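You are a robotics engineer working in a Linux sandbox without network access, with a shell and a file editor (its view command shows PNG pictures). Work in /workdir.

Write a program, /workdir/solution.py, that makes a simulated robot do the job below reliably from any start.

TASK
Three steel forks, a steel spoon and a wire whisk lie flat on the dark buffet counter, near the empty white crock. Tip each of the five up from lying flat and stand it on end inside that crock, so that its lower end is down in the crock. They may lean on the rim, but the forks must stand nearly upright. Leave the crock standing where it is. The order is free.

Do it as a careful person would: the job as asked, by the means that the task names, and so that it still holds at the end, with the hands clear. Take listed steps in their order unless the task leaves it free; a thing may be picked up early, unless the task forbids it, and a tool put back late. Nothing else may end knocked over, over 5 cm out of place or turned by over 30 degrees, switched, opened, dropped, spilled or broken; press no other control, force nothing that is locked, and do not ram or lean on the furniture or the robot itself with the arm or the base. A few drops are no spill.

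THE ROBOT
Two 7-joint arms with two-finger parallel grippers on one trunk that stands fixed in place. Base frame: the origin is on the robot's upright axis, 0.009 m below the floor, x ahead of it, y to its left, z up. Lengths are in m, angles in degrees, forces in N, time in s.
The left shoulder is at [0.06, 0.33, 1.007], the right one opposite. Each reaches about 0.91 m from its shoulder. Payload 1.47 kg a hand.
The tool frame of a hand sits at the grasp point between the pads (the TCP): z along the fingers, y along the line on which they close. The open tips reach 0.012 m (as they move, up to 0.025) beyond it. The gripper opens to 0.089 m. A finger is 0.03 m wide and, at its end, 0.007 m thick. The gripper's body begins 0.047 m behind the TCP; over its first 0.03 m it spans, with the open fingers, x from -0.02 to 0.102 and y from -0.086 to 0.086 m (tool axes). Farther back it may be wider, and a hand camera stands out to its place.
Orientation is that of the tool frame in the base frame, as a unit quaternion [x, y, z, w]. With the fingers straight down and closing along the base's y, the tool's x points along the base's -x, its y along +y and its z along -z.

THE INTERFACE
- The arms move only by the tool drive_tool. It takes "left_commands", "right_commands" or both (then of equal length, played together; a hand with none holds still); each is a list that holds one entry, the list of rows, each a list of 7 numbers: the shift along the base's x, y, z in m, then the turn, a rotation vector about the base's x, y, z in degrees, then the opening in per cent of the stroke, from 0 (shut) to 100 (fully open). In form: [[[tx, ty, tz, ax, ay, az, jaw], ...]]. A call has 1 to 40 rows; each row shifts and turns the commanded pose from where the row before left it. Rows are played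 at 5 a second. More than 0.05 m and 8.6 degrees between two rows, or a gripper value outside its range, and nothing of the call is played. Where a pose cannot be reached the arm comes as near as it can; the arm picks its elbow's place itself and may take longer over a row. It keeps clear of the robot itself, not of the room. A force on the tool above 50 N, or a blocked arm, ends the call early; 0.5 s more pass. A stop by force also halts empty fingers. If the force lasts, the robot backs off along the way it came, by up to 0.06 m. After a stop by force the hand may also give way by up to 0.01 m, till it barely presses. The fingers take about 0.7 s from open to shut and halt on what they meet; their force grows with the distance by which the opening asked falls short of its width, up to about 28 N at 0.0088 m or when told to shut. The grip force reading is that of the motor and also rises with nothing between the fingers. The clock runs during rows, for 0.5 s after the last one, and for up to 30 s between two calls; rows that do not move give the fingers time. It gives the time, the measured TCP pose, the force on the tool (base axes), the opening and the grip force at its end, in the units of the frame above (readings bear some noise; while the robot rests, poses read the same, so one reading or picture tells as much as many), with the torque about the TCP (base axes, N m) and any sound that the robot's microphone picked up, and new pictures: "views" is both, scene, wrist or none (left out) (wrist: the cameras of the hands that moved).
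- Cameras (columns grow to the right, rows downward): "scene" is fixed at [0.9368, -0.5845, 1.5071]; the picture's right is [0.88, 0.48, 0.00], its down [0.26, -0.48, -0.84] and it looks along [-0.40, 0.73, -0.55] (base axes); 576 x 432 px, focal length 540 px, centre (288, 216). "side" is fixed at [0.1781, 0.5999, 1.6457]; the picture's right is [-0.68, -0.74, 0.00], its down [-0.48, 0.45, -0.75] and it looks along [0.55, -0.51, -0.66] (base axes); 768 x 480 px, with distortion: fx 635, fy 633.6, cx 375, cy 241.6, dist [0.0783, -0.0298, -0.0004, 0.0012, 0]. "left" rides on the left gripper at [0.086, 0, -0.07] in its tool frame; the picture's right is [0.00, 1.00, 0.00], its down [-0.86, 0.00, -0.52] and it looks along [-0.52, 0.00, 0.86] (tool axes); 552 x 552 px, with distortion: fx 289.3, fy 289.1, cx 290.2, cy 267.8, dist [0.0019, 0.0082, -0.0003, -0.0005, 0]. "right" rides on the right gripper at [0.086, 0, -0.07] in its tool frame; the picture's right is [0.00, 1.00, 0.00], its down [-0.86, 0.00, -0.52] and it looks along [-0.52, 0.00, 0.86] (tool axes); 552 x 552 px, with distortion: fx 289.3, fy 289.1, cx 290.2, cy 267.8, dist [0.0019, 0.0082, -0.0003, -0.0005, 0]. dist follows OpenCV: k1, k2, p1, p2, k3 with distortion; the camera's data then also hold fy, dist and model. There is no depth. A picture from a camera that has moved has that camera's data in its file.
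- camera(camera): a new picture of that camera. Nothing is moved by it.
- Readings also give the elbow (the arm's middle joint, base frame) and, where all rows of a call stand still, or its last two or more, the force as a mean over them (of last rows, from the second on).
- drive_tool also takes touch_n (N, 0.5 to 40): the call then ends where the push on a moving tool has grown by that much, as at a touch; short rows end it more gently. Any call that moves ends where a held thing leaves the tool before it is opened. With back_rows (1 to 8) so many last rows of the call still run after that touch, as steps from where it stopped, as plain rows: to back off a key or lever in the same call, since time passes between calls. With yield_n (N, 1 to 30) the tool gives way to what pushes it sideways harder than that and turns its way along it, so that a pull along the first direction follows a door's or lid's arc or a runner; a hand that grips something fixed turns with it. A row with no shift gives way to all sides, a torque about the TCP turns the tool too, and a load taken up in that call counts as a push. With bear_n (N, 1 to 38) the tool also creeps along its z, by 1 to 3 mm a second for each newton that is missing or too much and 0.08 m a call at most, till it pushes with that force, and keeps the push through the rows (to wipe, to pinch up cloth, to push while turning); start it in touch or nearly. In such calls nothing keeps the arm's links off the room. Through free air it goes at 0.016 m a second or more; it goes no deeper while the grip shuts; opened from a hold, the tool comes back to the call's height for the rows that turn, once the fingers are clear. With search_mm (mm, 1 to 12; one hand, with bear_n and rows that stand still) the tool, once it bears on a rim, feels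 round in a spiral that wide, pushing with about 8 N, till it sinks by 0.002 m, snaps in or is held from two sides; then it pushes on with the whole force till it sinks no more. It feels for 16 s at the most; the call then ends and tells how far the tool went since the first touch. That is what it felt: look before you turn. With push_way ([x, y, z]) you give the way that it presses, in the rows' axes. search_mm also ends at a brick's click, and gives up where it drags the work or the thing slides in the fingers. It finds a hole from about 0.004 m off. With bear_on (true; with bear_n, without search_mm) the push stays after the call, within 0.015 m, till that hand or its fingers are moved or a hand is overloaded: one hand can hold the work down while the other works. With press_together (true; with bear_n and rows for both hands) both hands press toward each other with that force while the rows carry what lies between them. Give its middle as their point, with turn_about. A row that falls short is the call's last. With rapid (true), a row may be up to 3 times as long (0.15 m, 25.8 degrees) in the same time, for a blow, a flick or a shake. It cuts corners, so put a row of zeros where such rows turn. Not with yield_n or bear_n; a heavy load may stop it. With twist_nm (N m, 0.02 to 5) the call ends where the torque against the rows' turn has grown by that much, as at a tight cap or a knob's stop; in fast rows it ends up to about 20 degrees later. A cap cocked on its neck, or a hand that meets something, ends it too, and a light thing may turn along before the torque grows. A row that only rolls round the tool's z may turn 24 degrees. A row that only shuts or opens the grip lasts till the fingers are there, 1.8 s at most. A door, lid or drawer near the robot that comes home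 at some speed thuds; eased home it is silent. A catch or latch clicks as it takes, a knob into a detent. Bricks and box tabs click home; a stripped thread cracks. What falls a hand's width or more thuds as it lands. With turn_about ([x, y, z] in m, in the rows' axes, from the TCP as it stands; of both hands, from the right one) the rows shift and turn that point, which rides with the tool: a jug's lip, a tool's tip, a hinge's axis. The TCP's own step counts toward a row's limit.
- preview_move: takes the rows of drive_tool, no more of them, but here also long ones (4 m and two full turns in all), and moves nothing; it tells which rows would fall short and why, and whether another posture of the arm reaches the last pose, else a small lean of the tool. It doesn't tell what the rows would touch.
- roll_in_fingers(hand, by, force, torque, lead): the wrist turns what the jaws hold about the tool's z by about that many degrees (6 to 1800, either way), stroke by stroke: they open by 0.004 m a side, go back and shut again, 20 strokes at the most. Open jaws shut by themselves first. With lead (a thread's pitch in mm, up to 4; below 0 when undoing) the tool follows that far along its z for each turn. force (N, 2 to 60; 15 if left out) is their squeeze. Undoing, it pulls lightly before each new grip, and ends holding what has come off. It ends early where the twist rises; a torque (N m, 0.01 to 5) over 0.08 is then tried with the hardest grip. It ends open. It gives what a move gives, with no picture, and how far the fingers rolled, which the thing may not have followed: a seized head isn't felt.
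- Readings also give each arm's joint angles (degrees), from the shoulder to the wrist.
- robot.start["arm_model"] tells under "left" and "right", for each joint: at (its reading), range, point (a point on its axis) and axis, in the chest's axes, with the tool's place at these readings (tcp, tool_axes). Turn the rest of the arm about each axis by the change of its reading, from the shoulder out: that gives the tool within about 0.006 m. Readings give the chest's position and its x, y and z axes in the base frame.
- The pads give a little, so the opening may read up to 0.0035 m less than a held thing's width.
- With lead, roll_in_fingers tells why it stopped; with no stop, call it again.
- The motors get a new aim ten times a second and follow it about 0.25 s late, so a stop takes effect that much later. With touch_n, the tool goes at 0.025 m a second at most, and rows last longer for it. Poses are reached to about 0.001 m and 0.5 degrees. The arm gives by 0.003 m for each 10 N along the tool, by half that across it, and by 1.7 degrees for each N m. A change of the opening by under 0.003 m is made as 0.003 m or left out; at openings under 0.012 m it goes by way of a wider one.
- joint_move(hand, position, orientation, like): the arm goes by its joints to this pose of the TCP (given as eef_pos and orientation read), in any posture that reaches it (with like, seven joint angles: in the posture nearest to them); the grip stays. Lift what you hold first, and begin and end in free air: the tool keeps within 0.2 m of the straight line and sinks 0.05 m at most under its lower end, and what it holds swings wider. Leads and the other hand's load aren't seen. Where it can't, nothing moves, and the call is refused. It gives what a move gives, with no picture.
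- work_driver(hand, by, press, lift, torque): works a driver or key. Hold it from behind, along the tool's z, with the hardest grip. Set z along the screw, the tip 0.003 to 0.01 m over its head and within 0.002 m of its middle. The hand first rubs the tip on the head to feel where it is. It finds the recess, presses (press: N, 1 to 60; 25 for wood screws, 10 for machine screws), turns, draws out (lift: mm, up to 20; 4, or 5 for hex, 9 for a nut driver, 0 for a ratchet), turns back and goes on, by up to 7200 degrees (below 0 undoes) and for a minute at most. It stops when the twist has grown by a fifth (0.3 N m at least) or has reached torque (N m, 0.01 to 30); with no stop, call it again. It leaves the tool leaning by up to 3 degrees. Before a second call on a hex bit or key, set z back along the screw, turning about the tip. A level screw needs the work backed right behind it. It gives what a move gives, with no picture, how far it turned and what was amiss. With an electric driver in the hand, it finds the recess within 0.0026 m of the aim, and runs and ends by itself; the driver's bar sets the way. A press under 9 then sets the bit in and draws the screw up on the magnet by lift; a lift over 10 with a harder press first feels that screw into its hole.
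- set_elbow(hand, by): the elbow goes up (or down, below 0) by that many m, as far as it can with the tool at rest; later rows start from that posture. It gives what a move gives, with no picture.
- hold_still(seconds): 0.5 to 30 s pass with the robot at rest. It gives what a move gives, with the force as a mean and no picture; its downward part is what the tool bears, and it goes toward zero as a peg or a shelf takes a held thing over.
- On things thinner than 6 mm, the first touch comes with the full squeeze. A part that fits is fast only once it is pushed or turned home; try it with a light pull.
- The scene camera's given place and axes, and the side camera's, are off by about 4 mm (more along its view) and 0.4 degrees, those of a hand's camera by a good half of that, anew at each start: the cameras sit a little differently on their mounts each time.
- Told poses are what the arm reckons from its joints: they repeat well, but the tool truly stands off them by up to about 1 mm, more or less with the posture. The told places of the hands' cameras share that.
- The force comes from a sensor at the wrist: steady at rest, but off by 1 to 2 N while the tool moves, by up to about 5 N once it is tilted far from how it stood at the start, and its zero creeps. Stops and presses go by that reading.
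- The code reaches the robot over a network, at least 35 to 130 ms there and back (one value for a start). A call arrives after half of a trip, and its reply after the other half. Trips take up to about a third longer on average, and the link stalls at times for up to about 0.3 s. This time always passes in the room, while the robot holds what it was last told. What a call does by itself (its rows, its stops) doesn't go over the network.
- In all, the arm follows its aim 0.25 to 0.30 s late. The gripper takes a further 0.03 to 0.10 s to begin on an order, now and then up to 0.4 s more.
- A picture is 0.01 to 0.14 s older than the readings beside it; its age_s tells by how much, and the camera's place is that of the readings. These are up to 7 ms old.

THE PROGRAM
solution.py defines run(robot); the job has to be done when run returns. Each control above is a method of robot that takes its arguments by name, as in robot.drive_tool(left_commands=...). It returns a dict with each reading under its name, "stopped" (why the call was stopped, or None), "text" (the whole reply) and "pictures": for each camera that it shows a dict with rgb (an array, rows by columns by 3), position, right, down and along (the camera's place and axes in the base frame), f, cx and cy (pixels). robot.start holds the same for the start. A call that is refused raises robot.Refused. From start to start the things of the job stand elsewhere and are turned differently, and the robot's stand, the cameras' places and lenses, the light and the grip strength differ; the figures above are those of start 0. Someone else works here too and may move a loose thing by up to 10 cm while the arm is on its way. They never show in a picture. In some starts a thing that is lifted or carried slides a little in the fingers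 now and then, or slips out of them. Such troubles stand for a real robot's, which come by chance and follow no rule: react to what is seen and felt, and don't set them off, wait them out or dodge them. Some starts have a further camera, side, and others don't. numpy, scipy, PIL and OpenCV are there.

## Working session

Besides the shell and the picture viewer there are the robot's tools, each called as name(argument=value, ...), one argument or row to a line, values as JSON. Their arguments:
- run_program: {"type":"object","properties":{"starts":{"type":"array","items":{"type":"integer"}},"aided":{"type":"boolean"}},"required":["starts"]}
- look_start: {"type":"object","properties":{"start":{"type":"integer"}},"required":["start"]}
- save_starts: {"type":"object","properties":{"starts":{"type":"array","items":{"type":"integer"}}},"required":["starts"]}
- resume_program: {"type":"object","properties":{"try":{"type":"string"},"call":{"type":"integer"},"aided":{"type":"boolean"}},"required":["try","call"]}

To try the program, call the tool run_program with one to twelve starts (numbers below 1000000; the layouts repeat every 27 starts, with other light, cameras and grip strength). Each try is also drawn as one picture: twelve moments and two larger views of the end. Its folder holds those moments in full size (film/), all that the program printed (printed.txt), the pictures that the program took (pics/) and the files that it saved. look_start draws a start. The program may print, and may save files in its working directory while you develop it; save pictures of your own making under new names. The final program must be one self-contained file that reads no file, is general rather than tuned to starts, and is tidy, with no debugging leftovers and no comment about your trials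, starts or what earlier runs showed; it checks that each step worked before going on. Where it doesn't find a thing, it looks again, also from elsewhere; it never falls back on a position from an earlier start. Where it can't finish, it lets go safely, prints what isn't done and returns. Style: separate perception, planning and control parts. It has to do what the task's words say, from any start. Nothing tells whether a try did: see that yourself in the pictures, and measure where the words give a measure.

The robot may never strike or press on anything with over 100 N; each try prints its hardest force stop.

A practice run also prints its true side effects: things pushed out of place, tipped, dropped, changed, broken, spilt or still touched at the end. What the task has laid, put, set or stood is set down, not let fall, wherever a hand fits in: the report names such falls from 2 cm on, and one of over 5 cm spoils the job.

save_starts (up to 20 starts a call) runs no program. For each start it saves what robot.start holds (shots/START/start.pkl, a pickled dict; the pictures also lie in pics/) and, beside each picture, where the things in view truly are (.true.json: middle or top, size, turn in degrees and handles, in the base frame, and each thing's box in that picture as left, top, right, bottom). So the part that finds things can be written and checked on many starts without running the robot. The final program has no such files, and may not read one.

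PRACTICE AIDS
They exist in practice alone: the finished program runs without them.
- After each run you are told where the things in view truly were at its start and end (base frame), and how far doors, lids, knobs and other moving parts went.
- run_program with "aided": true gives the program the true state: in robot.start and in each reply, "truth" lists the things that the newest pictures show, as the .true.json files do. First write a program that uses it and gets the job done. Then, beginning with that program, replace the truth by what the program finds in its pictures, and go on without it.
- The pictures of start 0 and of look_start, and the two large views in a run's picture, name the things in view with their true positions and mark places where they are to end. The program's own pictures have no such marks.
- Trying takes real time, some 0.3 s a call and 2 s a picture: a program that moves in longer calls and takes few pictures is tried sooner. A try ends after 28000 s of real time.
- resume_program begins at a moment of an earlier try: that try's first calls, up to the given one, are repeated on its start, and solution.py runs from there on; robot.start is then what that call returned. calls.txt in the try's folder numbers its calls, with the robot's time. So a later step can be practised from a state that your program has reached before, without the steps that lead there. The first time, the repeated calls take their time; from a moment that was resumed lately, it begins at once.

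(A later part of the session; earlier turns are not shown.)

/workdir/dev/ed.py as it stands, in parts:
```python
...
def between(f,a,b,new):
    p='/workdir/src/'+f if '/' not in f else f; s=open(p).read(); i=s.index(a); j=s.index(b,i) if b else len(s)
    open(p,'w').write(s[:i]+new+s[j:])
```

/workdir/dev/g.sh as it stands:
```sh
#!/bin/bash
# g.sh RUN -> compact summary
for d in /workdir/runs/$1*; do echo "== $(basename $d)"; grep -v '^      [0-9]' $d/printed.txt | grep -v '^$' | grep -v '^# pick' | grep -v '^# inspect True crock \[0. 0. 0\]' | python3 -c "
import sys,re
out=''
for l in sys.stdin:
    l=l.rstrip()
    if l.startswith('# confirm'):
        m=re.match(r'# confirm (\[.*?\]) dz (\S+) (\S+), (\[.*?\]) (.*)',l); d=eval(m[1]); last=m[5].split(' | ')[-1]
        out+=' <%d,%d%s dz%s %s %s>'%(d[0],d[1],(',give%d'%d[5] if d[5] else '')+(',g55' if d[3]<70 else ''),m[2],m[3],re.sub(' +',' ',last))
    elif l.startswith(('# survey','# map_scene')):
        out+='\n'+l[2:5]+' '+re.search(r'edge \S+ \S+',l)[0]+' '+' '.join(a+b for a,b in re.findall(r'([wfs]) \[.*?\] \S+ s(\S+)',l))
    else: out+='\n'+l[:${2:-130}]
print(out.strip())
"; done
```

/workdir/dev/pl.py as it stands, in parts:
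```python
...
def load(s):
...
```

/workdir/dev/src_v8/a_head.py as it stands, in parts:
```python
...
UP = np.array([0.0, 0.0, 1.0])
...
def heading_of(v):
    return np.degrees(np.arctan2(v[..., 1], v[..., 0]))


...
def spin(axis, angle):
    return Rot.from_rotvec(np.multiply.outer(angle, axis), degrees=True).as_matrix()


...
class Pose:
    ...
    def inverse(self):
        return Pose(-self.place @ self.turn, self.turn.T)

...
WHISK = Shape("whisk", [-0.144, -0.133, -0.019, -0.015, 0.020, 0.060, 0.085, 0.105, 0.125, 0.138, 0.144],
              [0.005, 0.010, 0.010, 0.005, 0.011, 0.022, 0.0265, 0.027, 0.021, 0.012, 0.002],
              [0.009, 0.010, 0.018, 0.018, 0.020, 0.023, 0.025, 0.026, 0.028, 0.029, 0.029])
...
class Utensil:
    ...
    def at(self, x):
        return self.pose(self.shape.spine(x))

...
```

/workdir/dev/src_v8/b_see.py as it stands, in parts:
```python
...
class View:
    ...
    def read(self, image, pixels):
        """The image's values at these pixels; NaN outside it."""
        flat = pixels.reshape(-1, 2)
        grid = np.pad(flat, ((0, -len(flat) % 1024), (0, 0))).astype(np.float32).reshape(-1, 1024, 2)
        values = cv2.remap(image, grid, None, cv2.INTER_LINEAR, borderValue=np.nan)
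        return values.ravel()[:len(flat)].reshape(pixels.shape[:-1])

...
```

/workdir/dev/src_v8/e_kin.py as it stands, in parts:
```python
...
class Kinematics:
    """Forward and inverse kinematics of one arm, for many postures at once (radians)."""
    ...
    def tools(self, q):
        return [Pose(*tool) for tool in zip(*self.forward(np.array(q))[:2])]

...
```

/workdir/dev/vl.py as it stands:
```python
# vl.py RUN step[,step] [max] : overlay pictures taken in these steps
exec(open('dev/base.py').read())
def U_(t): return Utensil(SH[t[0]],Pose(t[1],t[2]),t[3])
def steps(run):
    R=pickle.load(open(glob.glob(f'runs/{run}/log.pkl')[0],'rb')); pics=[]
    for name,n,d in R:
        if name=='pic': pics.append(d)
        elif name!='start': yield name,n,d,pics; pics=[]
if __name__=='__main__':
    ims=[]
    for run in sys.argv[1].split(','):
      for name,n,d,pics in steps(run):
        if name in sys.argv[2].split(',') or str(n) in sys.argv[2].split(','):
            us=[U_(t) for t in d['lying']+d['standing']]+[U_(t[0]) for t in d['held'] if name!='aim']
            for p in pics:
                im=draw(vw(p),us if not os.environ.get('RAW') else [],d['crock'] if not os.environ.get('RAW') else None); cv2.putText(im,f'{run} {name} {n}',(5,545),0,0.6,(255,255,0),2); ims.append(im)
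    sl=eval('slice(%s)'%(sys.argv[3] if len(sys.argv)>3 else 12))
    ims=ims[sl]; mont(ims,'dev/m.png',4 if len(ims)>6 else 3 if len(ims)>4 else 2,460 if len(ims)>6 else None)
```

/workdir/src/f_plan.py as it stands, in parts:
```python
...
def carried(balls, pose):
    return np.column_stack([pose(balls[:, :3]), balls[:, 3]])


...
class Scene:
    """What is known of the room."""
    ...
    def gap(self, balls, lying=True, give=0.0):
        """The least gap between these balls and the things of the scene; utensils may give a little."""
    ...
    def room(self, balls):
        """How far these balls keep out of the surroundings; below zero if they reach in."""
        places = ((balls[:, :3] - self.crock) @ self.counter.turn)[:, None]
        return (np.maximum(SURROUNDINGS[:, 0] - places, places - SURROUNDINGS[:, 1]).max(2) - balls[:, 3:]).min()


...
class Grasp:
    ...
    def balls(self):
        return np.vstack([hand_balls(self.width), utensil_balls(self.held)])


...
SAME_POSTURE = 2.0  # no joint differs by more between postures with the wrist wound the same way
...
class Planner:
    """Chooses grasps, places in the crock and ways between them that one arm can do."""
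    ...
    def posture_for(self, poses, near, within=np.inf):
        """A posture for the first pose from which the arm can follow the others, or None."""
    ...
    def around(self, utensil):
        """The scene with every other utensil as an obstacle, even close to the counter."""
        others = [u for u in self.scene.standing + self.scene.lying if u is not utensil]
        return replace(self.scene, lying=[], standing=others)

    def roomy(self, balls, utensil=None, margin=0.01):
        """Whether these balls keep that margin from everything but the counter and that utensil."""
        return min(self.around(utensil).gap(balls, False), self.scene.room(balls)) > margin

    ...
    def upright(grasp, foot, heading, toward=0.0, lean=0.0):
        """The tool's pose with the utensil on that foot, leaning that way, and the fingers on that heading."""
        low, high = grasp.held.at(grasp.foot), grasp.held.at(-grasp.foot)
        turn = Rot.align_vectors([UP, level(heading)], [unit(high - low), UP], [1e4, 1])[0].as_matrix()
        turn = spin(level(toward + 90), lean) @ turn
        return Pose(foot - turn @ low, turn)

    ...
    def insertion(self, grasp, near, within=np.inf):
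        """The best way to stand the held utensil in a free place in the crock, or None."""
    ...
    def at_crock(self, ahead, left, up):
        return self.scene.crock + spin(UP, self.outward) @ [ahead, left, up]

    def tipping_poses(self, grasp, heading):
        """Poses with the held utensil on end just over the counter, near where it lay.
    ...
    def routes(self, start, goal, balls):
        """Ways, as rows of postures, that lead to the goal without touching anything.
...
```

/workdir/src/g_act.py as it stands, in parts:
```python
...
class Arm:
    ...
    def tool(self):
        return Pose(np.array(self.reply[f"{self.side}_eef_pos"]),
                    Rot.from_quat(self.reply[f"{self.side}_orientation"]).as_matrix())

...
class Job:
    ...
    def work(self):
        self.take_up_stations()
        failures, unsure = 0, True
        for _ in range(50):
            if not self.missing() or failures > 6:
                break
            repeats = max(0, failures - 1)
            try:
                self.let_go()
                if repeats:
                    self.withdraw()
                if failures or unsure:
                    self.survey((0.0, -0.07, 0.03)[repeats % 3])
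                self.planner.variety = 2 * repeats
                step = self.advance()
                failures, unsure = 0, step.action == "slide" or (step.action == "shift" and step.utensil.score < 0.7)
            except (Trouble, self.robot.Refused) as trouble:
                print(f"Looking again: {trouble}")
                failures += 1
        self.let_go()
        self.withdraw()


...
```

```bash
cd /workdir && export OMP_NUM_THREADS=1 OPENBLAS_NUM_THREADS=1 && cat > dev/t24.py <<'E'
import sys
a=sys.argv[1:]; sys.argv=['x']
exec(open('dev/vl.py').read().split("if __name__")[0])
R=pickle.load(open(f'runs/{a[0]}/log.pkl','rb')); st=R[0][2]
for n,c,d in R:
    if n!='pick' or str(c) not in a[1:]: continue
    K=sorted([Kinematics(st,s) for s in('left','right')],key=lambda k:np.linalg.norm(k.shoulder-d['crock']))[0]
    scene=Scene(Pose(*d['counter']),d['crock'],[U_(t) for t in d['lying']],[U_(t) for t in d['standing']],np.array([[0,0,5,0.01]]))
    P=Planner(K,scene); tool=K.tools([d['q']])[0]; u=U_(d['held'][0][0])
    g=Grasp(tool,Utensil(WHISK,tool.inverse()@u.pose),d['held'][0][1],0.062); B=g.balls()
    I=P.insertion(g,d['q']); h=heading_of(I.way_in[0].turn[:,2])
    print(c,'cost',I.cost,'heading',h-P.outward,np.degrees(I.posture).round(),'start gaps',scene.gap(carried(B,tool)),scene.room(carried(B,tool)),np.round((u.pose.place-scene.crock)@spin(UP,P.outward),3))
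    for p in P.tipping_poses(g,h):
        q=P.posture_for([p],I.posture,SAME_POSTURE); b=carried(B,p)
        print(np.round(scene.counter.inverse()(p(g.held.at(g.foot))),3),P.roomy(b),round(1e3*P.around(None).gap(b,False)),round(1e3*scene.room(b)),q is not None and (next(P.routes(d['q'],q,B),None) is not None,))
E
python3 dev/t24.py 049_start1085 132
```

```text
132 cost 1.0566666666666666 heading -20.479390403890893 [ -7.  47.  27.  79. -48. -48.  19.] start gaps 0.0030884667382593996 0.05279230618749081 [-0.131  0.22   0.004]
[0.144 0.259 0.007] False 65 -33 False
[0.105 0.27  0.007] False 99 -44 False
[0.182 0.248 0.007] False 32 -21 False
[0.067 0.282 0.007] False 134 -55 False
[0.126 0.201 0.007] True 41 25 False
[0.088 0.213 0.007] True 76 14 False
[0.165 0.19  0.007] False 8 36 False
[0.05  0.224 0.007] False 110 2 False
[0.144 0.259 0.007] False 58 7 False
[0.105 0.27  0.007] False 89 -5 False
[0.182 0.248 0.007] True 28 18 False
[0.067 0.282 0.007] False 119 -16 False
[0.126 0.201 0.007] True 35 64 False
[0.088 0.213 0.007] True 66 53 False
[0.165 0.19  0.007] False 5 58 False
[0.05  0.224 0.007] True 97 41 False
```

```bash
cd /workdir && export OMP_NUM_THREADS=1 OPENBLAS_NUM_THREADS=1 && python3 - <<'E'
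exec(open('/workdir/dev/ed.py').read())
between('f_plan.py','            choices = itertools.product((15, 30), (left, 0.16)','        inland = heading_of(self.scene.counter.turn[:, 0])\n        choices = itertools.product((0.03','''            choices = itertools.product((0, 25, -25), (15, 30), (left, 0.16), (0.02, 0.06, -0.02, 0.1))
            return [self.upright(grasp, self.at_crock(ahead - back, side, 0.007), heading + veer, heading + veer, lean)
                    for veer, lean, side, back in choices]
''')
E
python3 dev/t24.py 049_start1085 132 | grep '(' | head -5; dev/b.sh; cat dev/z_drop.py >> solution.py; cp -r src dev/src_v9
```

```text
[0.144 0.259 0.007] True 65 57 (True,)
[0.105 0.27  0.007] True 100 45 (True,)
[0.182 0.248 0.007] True 33 68 (True,)
[0.067 0.282 0.007] True 135 34 (True,)
[0.126 0.201 0.007] True 41 114 (True,)
1607 solution.py
```

run_program(
  starts=[1088,1094,1085,1111,1115,1121],
  aided=true,
)

```text
start 1088: the program ran to its end; ended at 750 s after 370 calls; force stops 0; side effects: none; picture: runs/050_start1088/film.png
truly, at the start (base frame, m): fork middle [0.532, -0.383, 0.859], turned 125.0 degrees; crock top [0.701, -0.444, 0.858], turned -47.0 degrees; fork middle [0.577, -0.313, 0.859], turned -47.0 degrees; fork middle [0.718, -0.312, 0.859], turned -44.0 degrees; spoon middle [0.517, -0.505, 0.859], turned -44.0 degrees; cutlery crock middle [0.701, -0.444, 0.92], turned -47.0 degrees; whisk middle [0.79, -0.217, 0.879], turned -73.0 degrees; bread loaf middle [0.355, -0.605, 0.916], turned -134.0 degrees; serving tongs middle [0.227, -0.589, 0.895], turned -133.0 degrees; cereal-side toaster cancel button middle [0.464, -0.674, 0.89], slid to -0.0 (shut 0.0, open 0.002); bread board middle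 [0.257, -0.629, 0.866], turned -133.0 degrees; cereal-side toaster browning dial middle [0.418, -0.713, 0.89], turned to 100.0 degrees (shut 0.0, open 250.0); cereal-side toaster lever middle [0.524, -0.782, 0.975], slid to -0.0 (shut 0.0, open 0.076); bread loaf middle [0.227, -0.726, 0.916], turned -134.0 degrees; granola dispenser knob middle [0.778, -0.57, 1.052], turned to -0.0 degrees (shut 0.0, open 360.0)
truly, at the end (base frame, m): fork middle [0.685, -0.404, 0.942], turned -62.0 degrees; fork middle [0.672, -0.473, 0.941], turned 5.0 degrees; fork middle [0.658, -0.437, 0.942], turned -18.0 degrees; spoon middle [0.723, -0.472, 0.939], turned 129.0 degrees; cutlery crock middle [0.701, -0.444, 0.92], turned -47.0 degrees; whisk middle [0.732, -0.416, 1.002], turned 19.0 degrees; apple middle [1.001, 0.134, 1.073], turned -72.0 degrees
truly, parts that move: cereal-side toaster cancel button slides from 0 (shut) to 2 (open) mm: -0 at the start, -0 to -0 on the way, -0 at the end; cereal-side toaster browning dial turns from 0 (shut) to 250 (open) degrees: 100 at the start, 100 to 100 on the way, 100 at the end; cereal-side toaster lever slides from 0 (shut) to 76 (open) mm: -0 at the start, -0 to -0 on the way, -0 at the end; granola dispenser knob turns from 0 (shut) to 360 (open) degrees: -0 at the start, -0 to -0 on the way, -0 at the end; chafing dish lid turns from 0 (shut) to 68 (open) degrees: -0 at the start, -0 to -0 on the way, -0 at the end; chafing dish heat dial turns from 0 (shut) to 120 (open) degrees: 0 at the start, 0 to 0 on the way, 0 at the end; milk jug lid turns from 0 (shut) to 85 (open) degrees: -0 at the start, -0 to -0 on the way, -0 at the end; oat rings dispenser knob turns from 0 (shut) to 360 (open) degrees: -0 at the start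, -0 to -0 on the way, 0 at the end

start 1094: the program ran to its end; ended at 1065 s after 487 calls; force stops 1, the hardest at 65 N; side effects: none; picture: runs/050_start1094/film.png
truly, at the start (base frame, m): fork middle [0.549, -0.459, 0.856], turned -50.0 degrees; crock top [0.693, -0.474, 0.855], turned -51.0 degrees; fork middle [0.58, -0.333, 0.855], turned -51.0 degrees; fork middle [0.635, -0.289, 0.855], turned -51.0 degrees; spoon middle [0.432, -0.46, 0.856], turned -24.0 degrees; cutlery crock middle [0.693, -0.474, 0.916], turned -51.0 degrees; whisk middle [0.801, -0.262, 0.875], turned -24.0 degrees; bread loaf middle [0.336, -0.607, 0.913], turned -138.0 degrees; serving tongs middle [0.209, -0.581, 0.892], turned -137.0 degrees; bread board middle [0.236, -0.623, 0.863], turned -137.0 degrees; bread loaf middle [0.199, -0.718, 0.913], turned -138.0 degrees; cereal-side toaster cancel button middle [0.439, -0.685, 0.887], slid to -0.0 (shut 0.0, open 0.002); cereal-side toaster browning dial middle [0.39, -0.719, 0.887], turned to 100.0 degrees (shut 0.0, open 250.0)
truly, at the end (base frame, m): fork middle [0.678, -0.457, 0.936], turned -78.0 degrees; fork middle [0.659, -0.497, 0.938], turned -8.0 degrees; fork middle [0.676, -0.444, 0.932], turned -77.0 degrees; spoon middle [0.666, -0.463, 0.93], turned -89.0 degrees; cutlery crock middle [0.691, -0.471, 0.916], turned -61.0 degrees; whisk middle [0.704, -0.438, 0.981], turned 106.0 degrees; apple middle [1.037, 0.08, 1.07], turned -77.0 degrees
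truly, parts that move: cereal-side toaster cancel button slides from 0 (shut) to 2 (open) mm: -0 at the start, -0 to -0 on the way, -0 at the end; cereal-side toaster browning dial turns from 0 (shut) to 250 (open) degrees: 100 at the start, 100 to 100 on the way, 100 at the end; milk jug lid turns from 0 (shut) to 85 (open) degrees: -0 at the start, -0 to -0 on the way, -0 at the end; oat rings dispenser knob turns from 0 (shut) to 360 (open) degrees: -0 at the start, -0 to -0 on the way, -0 at the end; corn flakes dispenser knob turns from 0 (shut) to 360 (open) degrees: -0 at the start, -0 to -0 on the way, -0 at the end; granola dispenser knob turns from 0 (shut) to 360 (open) degrees: -0 at the start, -0 to -0 on the way, -0 at the end; cereal cabinet drawer slides from 0 (shut) to 400 (open) mm: 0 at the start, 0 to 0 on the way, 0 at the end; cereal-side toaster lever slides from 0 (shut) to 76 (open) mm: -0 at the start, -0 to -0 on the way, -0 at the end

start 1085: the program ran to its end; ended at 1085 s after 554 calls; force stops 0; side effects: none; picture: runs/050_start1085/film.png
truly, at the start (base frame, m): fork middle [0.622, 0.028, 0.861], turned -6.0 degrees; fork middle [0.629, 0.098, 0.861], turned -6.0 degrees; fork middle [0.728, 0.182, 0.861], turned 39.0 degrees; spoon middle [0.609, -0.086, 0.862], turned -42.0 degrees; cutlery crock middle [0.778, 0.034, 0.922], turned -5.0 degrees; whisk middle [0.727, 0.319, 0.881], turned 167.0 degrees
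truly, at the end (base frame, m): fork middle [0.786, 0.028, 0.928], turned 152.0 degrees; fork middle [0.748, 0.013, 0.945], turned 29.0 degrees; fork middle [0.771, 0.076, 0.944], turned -77.0 degrees; spoon middle [0.793, -0.001, 0.942], turned 114.0 degrees; cutlery crock middle [0.778, 0.034, 0.922], turned -5.0 degrees; whisk middle [0.811, 0.056, 1.005], turned 25.0 degrees; serving tongs middle [0.543, -0.34, 0.898], turned -92.0 degrees; bread loaf middle [0.633, -0.443, 0.919], turned -93.0 degrees; bread loaf middle [0.651, -0.268, 0.919], turned -93.0 degrees; bread board middle [0.592, -0.351, 0.869], turned -92.0 degrees; butter portion middle [0.848, -0.578, 1.202], turned -97.0 degrees
truly, parts that move: milk jug lid turns from 0 (shut) to 85 (open) degrees: -0 at the start, -0 to -0 on the way, -0 at the end; cereal-side toaster cancel button slides from 0 (shut) to 2 (open) mm: -0 at the start, -0 to -0 on the way, -0 at the end; cereal-side toaster browning dial turns from 0 (shut) to 250 (open) degrees: 100 at the start, 100 to 100 on the way, 100 at the end; granola dispenser knob turns from 0 (shut) to 360 (open) degrees: -0 at the start, -0 to -0 on the way, -0 at the end; oat rings dispenser knob turns from 0 (shut) to 360 (open) degrees: -0 at the start, -0 to -0 on the way, -0 at the end; cereal cabinet drawer slides from 0 (shut) to 400 (open) mm: 0 at the start, 0 to 0 on the way, 0 at the end; corn flakes dispenser knob turns from 0 (shut) to 360 (open) degrees: -0 at the start, -0 to -0 on the way, -0 at the end; cereal-side toaster lever slides from 0 (shut) to 76 (open) mm: -0 at the start, -0 to -0 on the way, -0 at the end

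start 1111: the program ran to its end; ended at 923 s after 438 calls; force stops 0; side effects: none; picture: runs/050_start1111/film.png
truly, at the start (base frame, m): fork middle [0.553, -0.325, 0.866], turned 38.0 degrees; fork middle [0.651, -0.214, 0.866], turned -39.0 degrees; fork middle [0.695, -0.16, 0.866], turned -39.0 degrees; spoon middle [0.647, -0.417, 0.867], turned 146.0 degrees; cutlery crock middle [0.791, -0.328, 0.927], turned -39.0 degrees; whisk middle [0.807, -0.125, 0.886], turned -48.0 degrees
truly, at the end (base frame, m): fork middle [0.766, -0.352, 0.95], turned 17.0 degrees; fork middle [0.77, -0.298, 0.95], turned -29.0 degrees; fork middle [0.749, -0.327, 0.949], turned -9.0 degrees; spoon middle [0.82, -0.351, 0.947], turned 136.0 degrees; cutlery crock middle [0.791, -0.328, 0.927], turned -39.0 degrees; whisk middle [0.8, -0.281, 1.002], turned 96.0 degrees; bread loaf middle [0.47, -0.533, 0.924], turned -126.0 degrees; serving tongs middle [0.341, -0.534, 0.903], turned -125.0 degrees; apple middle [1.011, 0.286, 1.081], turned -65.0 degrees
truly, parts that move: chafing dish heat dial turns from 0 (shut) to 120 (open) degrees: 0 at the start, 0 to 0 on the way, 0 at the end; chafing dish lid turns from 0 (shut) to 68 (open) degrees: -0 at the start, -0 to -0 on the way, -0 at the end; milk jug lid turns from 0 (shut) to 85 (open) degrees: -0 at the start, -0 to -0 on the way, -0 at the end; cereal-side toaster cancel button slides from 0 (shut) to 2 (open) mm: -0 at the start, -0 to -0 on the way, -0 at the end; cereal-side toaster browning dial turns from 0 (shut) to 250 (open) degrees: 100 at the start, 100 to 100 on the way, 100 at the end; granola dispenser knob turns from 0 (shut) to 360 (open) degrees: -0 at the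 start, -0 to -0 on the way, -0 at the end; oat rings dispenser knob turns from 0 (shut) to 360 (open) degrees: -0 at the start, -0 to -0 on the way, -0 at the end; cereal cabinet drawer slides from 0 (shut) to 400 (open) mm: 0 at the start, 0 to 0 on the way, 0 at the end

start 1115: the program ran to its end; ended at 708 s after 344 calls; force stops 0; side effects: none; picture: runs/050_start1115/film.png
truly, at the start (base frame, m): fork middle [0.532, -0.383, 0.859], turned 125.0 degrees; crock top [0.701, -0.444, 0.858], turned -47.0 degrees; fork middle [0.577, -0.313, 0.859], turned -47.0 degrees; fork middle [0.718, -0.312, 0.859], turned -44.0 degrees; spoon middle [0.517, -0.505, 0.859], turned -44.0 degrees; cutlery crock middle [0.701, -0.444, 0.92], turned -47.0 degrees; whisk middle [0.79, -0.217, 0.879], turned -73.0 degrees
truly, at the end (base frame, m): fork middle [0.66, -0.444, 0.941], turned -51.0 degrees; fork middle [0.675, -0.477, 0.942], turned -2.0 degrees; fork middle [0.683, -0.407, 0.942], turned -43.0 degrees; spoon middle [0.723, -0.474, 0.939], turned 148.0 degrees; cutlery crock middle [0.701, -0.444, 0.92], turned -47.0 degrees; whisk middle [0.728, -0.451, 0.986], turned -28.0 degrees; apple middle [1.001, 0.134, 1.073], turned -72.0 degrees
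truly, parts that move: chafing dish lid turns from 0 (shut) to 68 (open) degrees: -0 at the start, -0 to -0 on the way, -0 at the end; chafing dish heat dial turns from 0 (shut) to 120 (open) degrees: 0 at the start, 0 to 0 on the way, 0 at the end; milk jug lid turns from 0 (shut) to 85 (open) degrees: -0 at the start, -0 to -0 on the way, -0 at the end; cereal-side toaster cancel button slides from 0 (shut) to 2 (open) mm: -0 at the start, -0 to -0 on the way, -0 at the end; cereal-side toaster browning dial turns from 0 (shut) to 250 (open) degrees: 100 at the start, 100 to 100 on the way, 100 at the end; granola dispenser knob turns from 0 (shut) to 360 (open) degrees: -0 at the start, -0 to -0 on the way, -0 at the end; oat rings dispenser knob turns from 0 (shut) to 360 (open) degrees: -0 at the start, -0 to -0 on the way, -0 at the end; cereal cabinet drawer slides from 0 (shut) to 400 (open) mm: 0 at the start, 0 to 0 on the way, 0 at the end

start 1121: the program ran to its end; ended at 778 s after 376 calls; force stops 0; side effects: none; picture: runs/050_start1121/film.png
truly, at the start (base frame, m): fork middle [0.549, -0.459, 0.856], turned -50.0 degrees; crock top [0.693, -0.474, 0.855], turned -51.0 degrees; fork middle [0.58, -0.333, 0.855], turned -51.0 degrees; fork middle [0.635, -0.289, 0.855], turned -51.0 degrees; spoon middle [0.432, -0.46, 0.856], turned -24.0 degrees; cutlery crock middle [0.693, -0.474, 0.916], turned -51.0 degrees; whisk middle [0.801, -0.262, 0.875], turned -24.0 degrees; bread loaf middle [0.336, -0.607, 0.913], turned -138.0 degrees; serving tongs middle [0.209, -0.581, 0.892], turned -137.0 degrees; bread board middle [0.236, -0.623, 0.863], turned -137.0 degrees; cereal-side toaster cancel button middle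 [0.439, -0.685, 0.887], slid to -0.0 (shut 0.0, open 0.002); bread loaf middle [0.199, -0.718, 0.913], turned -138.0 degrees; cereal-side toaster browning dial middle [0.39, -0.719, 0.887], turned to 100.0 degrees (shut 0.0, open 250.0)
truly, at the end (base frame, m): fork middle [0.677, -0.434, 0.939], turned -65.0 degrees; crock top [0.693, -0.474, 0.855], turned -51.0 degrees; fork middle [0.658, -0.492, 0.937], turned 3.0 degrees; fork middle [0.651, -0.462, 0.938], turned -21.0 degrees; spoon middle [0.716, -0.506, 0.936], turned 137.0 degrees; cutlery crock middle [0.693, -0.474, 0.916], turned -51.0 degrees; whisk middle [0.73, -0.443, 0.997], turned 22.0 degrees; apple middle [1.037, 0.08, 1.07], turned -77.0 degrees
truly, parts that move: cereal-side toaster cancel button slides from 0 (shut) to 2 (open) mm: -0 at the start, -0 to -0 on the way, -0 at the end; cereal-side toaster browning dial turns from 0 (shut) to 250 (open) degrees: 100 at the start, 100 to 100 on the way, 100 at the end; milk jug lid turns from 0 (shut) to 85 (open) degrees: -0 at the start, -0 to -0 on the way, -0 at the end; oat rings dispenser knob turns from 0 (shut) to 360 (open) degrees: -0 at the start, -0 to -0 on the way, -0 at the end; corn flakes dispenser knob turns from 0 (shut) to 360 (open) degrees: -0 at the start, -0 to -0 on the way, -0 at the end; granola dispenser knob turns from 0 (shut) to 360 (open) degrees: -0 at the start, -0 to -0 on the way, 0 at the end; cereal cabinet drawer slides from 0 (shut) to 400 (open) mm: 0 at the start, 0 to 0 on the way, 0 at the end; cereal-side toaster lever slides from 0 (shut) to 76 (open) mm: -0 at the start, -0 to -0 on the way, -0 at the end
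```

```bash
cd /workdir && dev/g.sh 050 | grep -v 'dropped for practice' | sed -E 's/# inspect False crock (\[[^]]*\]).*err/insp \1/; s/sur edge \S+ \S+/sur/; s/Looking again/LA/; s/(# DROP \w+).*/\1/' | uniq | cut -c1-230
```

```text
== 050_start1085
sur w0.65 f0.84 f0.83 f0.83 s0.74 <-45,-40 dz-2 0.91 s[ 0 1 -1] t81> <44,40 dz-1 0.59 w[-1 -4 -6] t75>
# DROP fork
sur f0.83O f0.83 f0.83
LA: the fork is no longer where it was
sur f0.88O f0.82 f0.78
# DROP fork
sur f0.87O f0.82 f0.77O
LA: the fork did not come up with the fingers
sur f0.87O f0.85 f0.81O <125,-50 dz-0 0.86 f[-1 0 -1] t99>
LA: the fork did not come up with the fingers
sur f0.87O f0.56O
# slide fork st -0.05 by [-0.009  0.059  0.   ]
sur f0.83O f0.66O
LA: the fork did not come up with the fingers
sur f0.82O f0.68O <-180,0 dz-0 0.71 f[-28 -26 0] t99>
LA: nothing that is left can be taken
sur f0.80O
# DROP fork
sur f0.69
LA: the fork is no longer where it was
sur f0.69
LA: the fork is no longer where it was
sur f0.70
LA: the fork is no longer where it was
sur f0.69
LA: the fork is no longer where it was
sur f0.69
# slide fork st -0.05 by [-0.016 -0.058  0.   ]
sur f0.81O <-126,50 dz1 0.92 f[-1 0 -1] t78>
All five stand in the crock
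== 050_start1088
sur w0.69 s0.87 f0.85 f0.83 f0.78 <-45,-40 dz2 0.91 s[-3 0 -1] t79>
# DROP whisk
sur w0.65 f0.86 f0.84 f0.78
sur w0.73 f0.86 f0.82 f0.78
# DROP whisk
sur w0.61 f0.86 f0.81 f0.78
sur w0.69 f0.86 f0.82 f0.78 <45,-40 dz2 0.61 w[ -7 -10 -5] t83> <125,-50 dz3 0.88 f[-3 -1 -2] t98>
# DROP fork
sur f0.73 f0.72
LA: the fingers did not come down on the counter
sur f0.77 f0.73
# slide fork st -0.05 by [0.044 0.04  0.   ]
sur f0.76 f0.69 <-180,-10 dz4 0.83 f[ 0 0 -2] t99> <-121,20 dz3 0.9 f[ 5 -2 -1] t100>
All five stand in the crock
== 050_start1094
sur w0.82 f0.86 f0.86 s0.83 f0.79 <-45,-40 dz0 0.89 s[ 0 0 -1] t81>
insp [0. 0. 0] [-3  7 -1] t87
insp [0. 0. 0] [-1  5  7] t92
# DROP whisk
sur f0.84 f0.73 f0.66
LA: stopped in row 14 (right hand): the force on the tool passed its limit at 65 N (the readings are from after the sto
sur f0.89 f0.86 f0.71
# BLOCKED 148
# DROP fork
sur f0.73 f0.66
# BLOCKED 147
# BLOCKED 148
# BLOCKED 147
# DROP fork
sur f0.66
sur f0.59 <-133,10,give37 dz0 0.79 f[ 3 1 -1] t100>
LA: nothing that is left can be taken
sur 
LA: nothing that is left can be taken
sur 
LA: nothing that is left can be taken
sur 
LA: nothing that is left can be taken
sur 
LA: nothing that is left can be taken
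sur 
LA: nothing that is left can be taken
sur 
LA: nothing that is left can be taken
Not done: a fork is not known to stand in the crock
== 050_start1111
sur w0.73 f0.86 f0.82 s0.79 f0.77 <-45,-40 dz-0 0.89 s[-2 -1 -1] t80>
insp [0. 0. 0] [-1  4 -6] t86 <45,-40 dz-6 0.63 w[ 0 -15 0] t102>
# DROP fork
sur f0.83 f0.63 f1.02E <-180,-10 dz1 0.86 f[ 3 -2 -1] t99>
sur f0.75 f0.49E
# DROP fork
sur f1.01E f0.88E
# slide fork st -0.05 by [0.042 0.043 0.   ]
sur f0.71O f0.89E
# DROP fork
sur f0.69E f0.45E
# slide fork st -0.05 by [-0.059 -0.011  0.   ]
sur f0.78O f0.46E <-139,20 dz1 0.98 f[ 2 -3 -1] t76>
# slide fork st -0.05 by [-0.051 -0.032  0.   ]
sur f0.77O <138,-30,give13 dz0 0.61 f[-4 0 -1] t79>
All five stand in the crock
== 050_start1115
sur w0.67 s0.88 f0.85 f0.84 f0.78 <-45,-40 dz2 0.92 s[-2 0 -1] t80>
insp [0. 0. 0] [-2  1 -4] t88
# DROP whisk
sur f0.88 f0.76 f0.65
# DROP fork
sur f0.83 f0.83 f0.70
# DROP fork
sur f0.85 f0.78 f0.78 <123,-30 dz1 0.55 f[ 3 2 -2] t99> <-121,20 dz-1 0.89 f[ 1 -1 -2] t100>
# slide fork st 0.06 by [-0.043  0.042  0.   ]
sur f0.86
LA: the fork did not come up with the fingers
sur f0.79 <-174,-40 dz1 0.88 f[-1 -2 0] t100>
All five stand in the crock
== 050_start1121
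sur w0.82 f0.85 f0.85 s0.80 f0.79 <-45,-40 dz3 0.9 s[-5 4 0] t82>
# DROP whisk
sur w0.75 f0.85 f0.84 f0.79
# DROP whisk
sur w0.60 f0.86 f0.85 f0.80
sur w0.71 f0.85 f0.84 f0.79
# DROP whisk
sur w0.69 f0.85 f0.83 f0.78
sur w0.72 f0.85 f0.84 f0.79
insp [0. 0. 0] [-7  4 -8] t90 <45,-40 dz-6 0.58 w[-13 -9 -3] t93> <125,-50 dz4 0.78 f[-1 2 -1] t98>
LA: the fork did not come up with the fingers
sur f0.83 f0.78 <-180,-10 dz4 0.84 f[ 0 -1 0] t98> <-136,20 dz3 0.89 f[ 1 -2 1] t102>
All five stand in the crock
```

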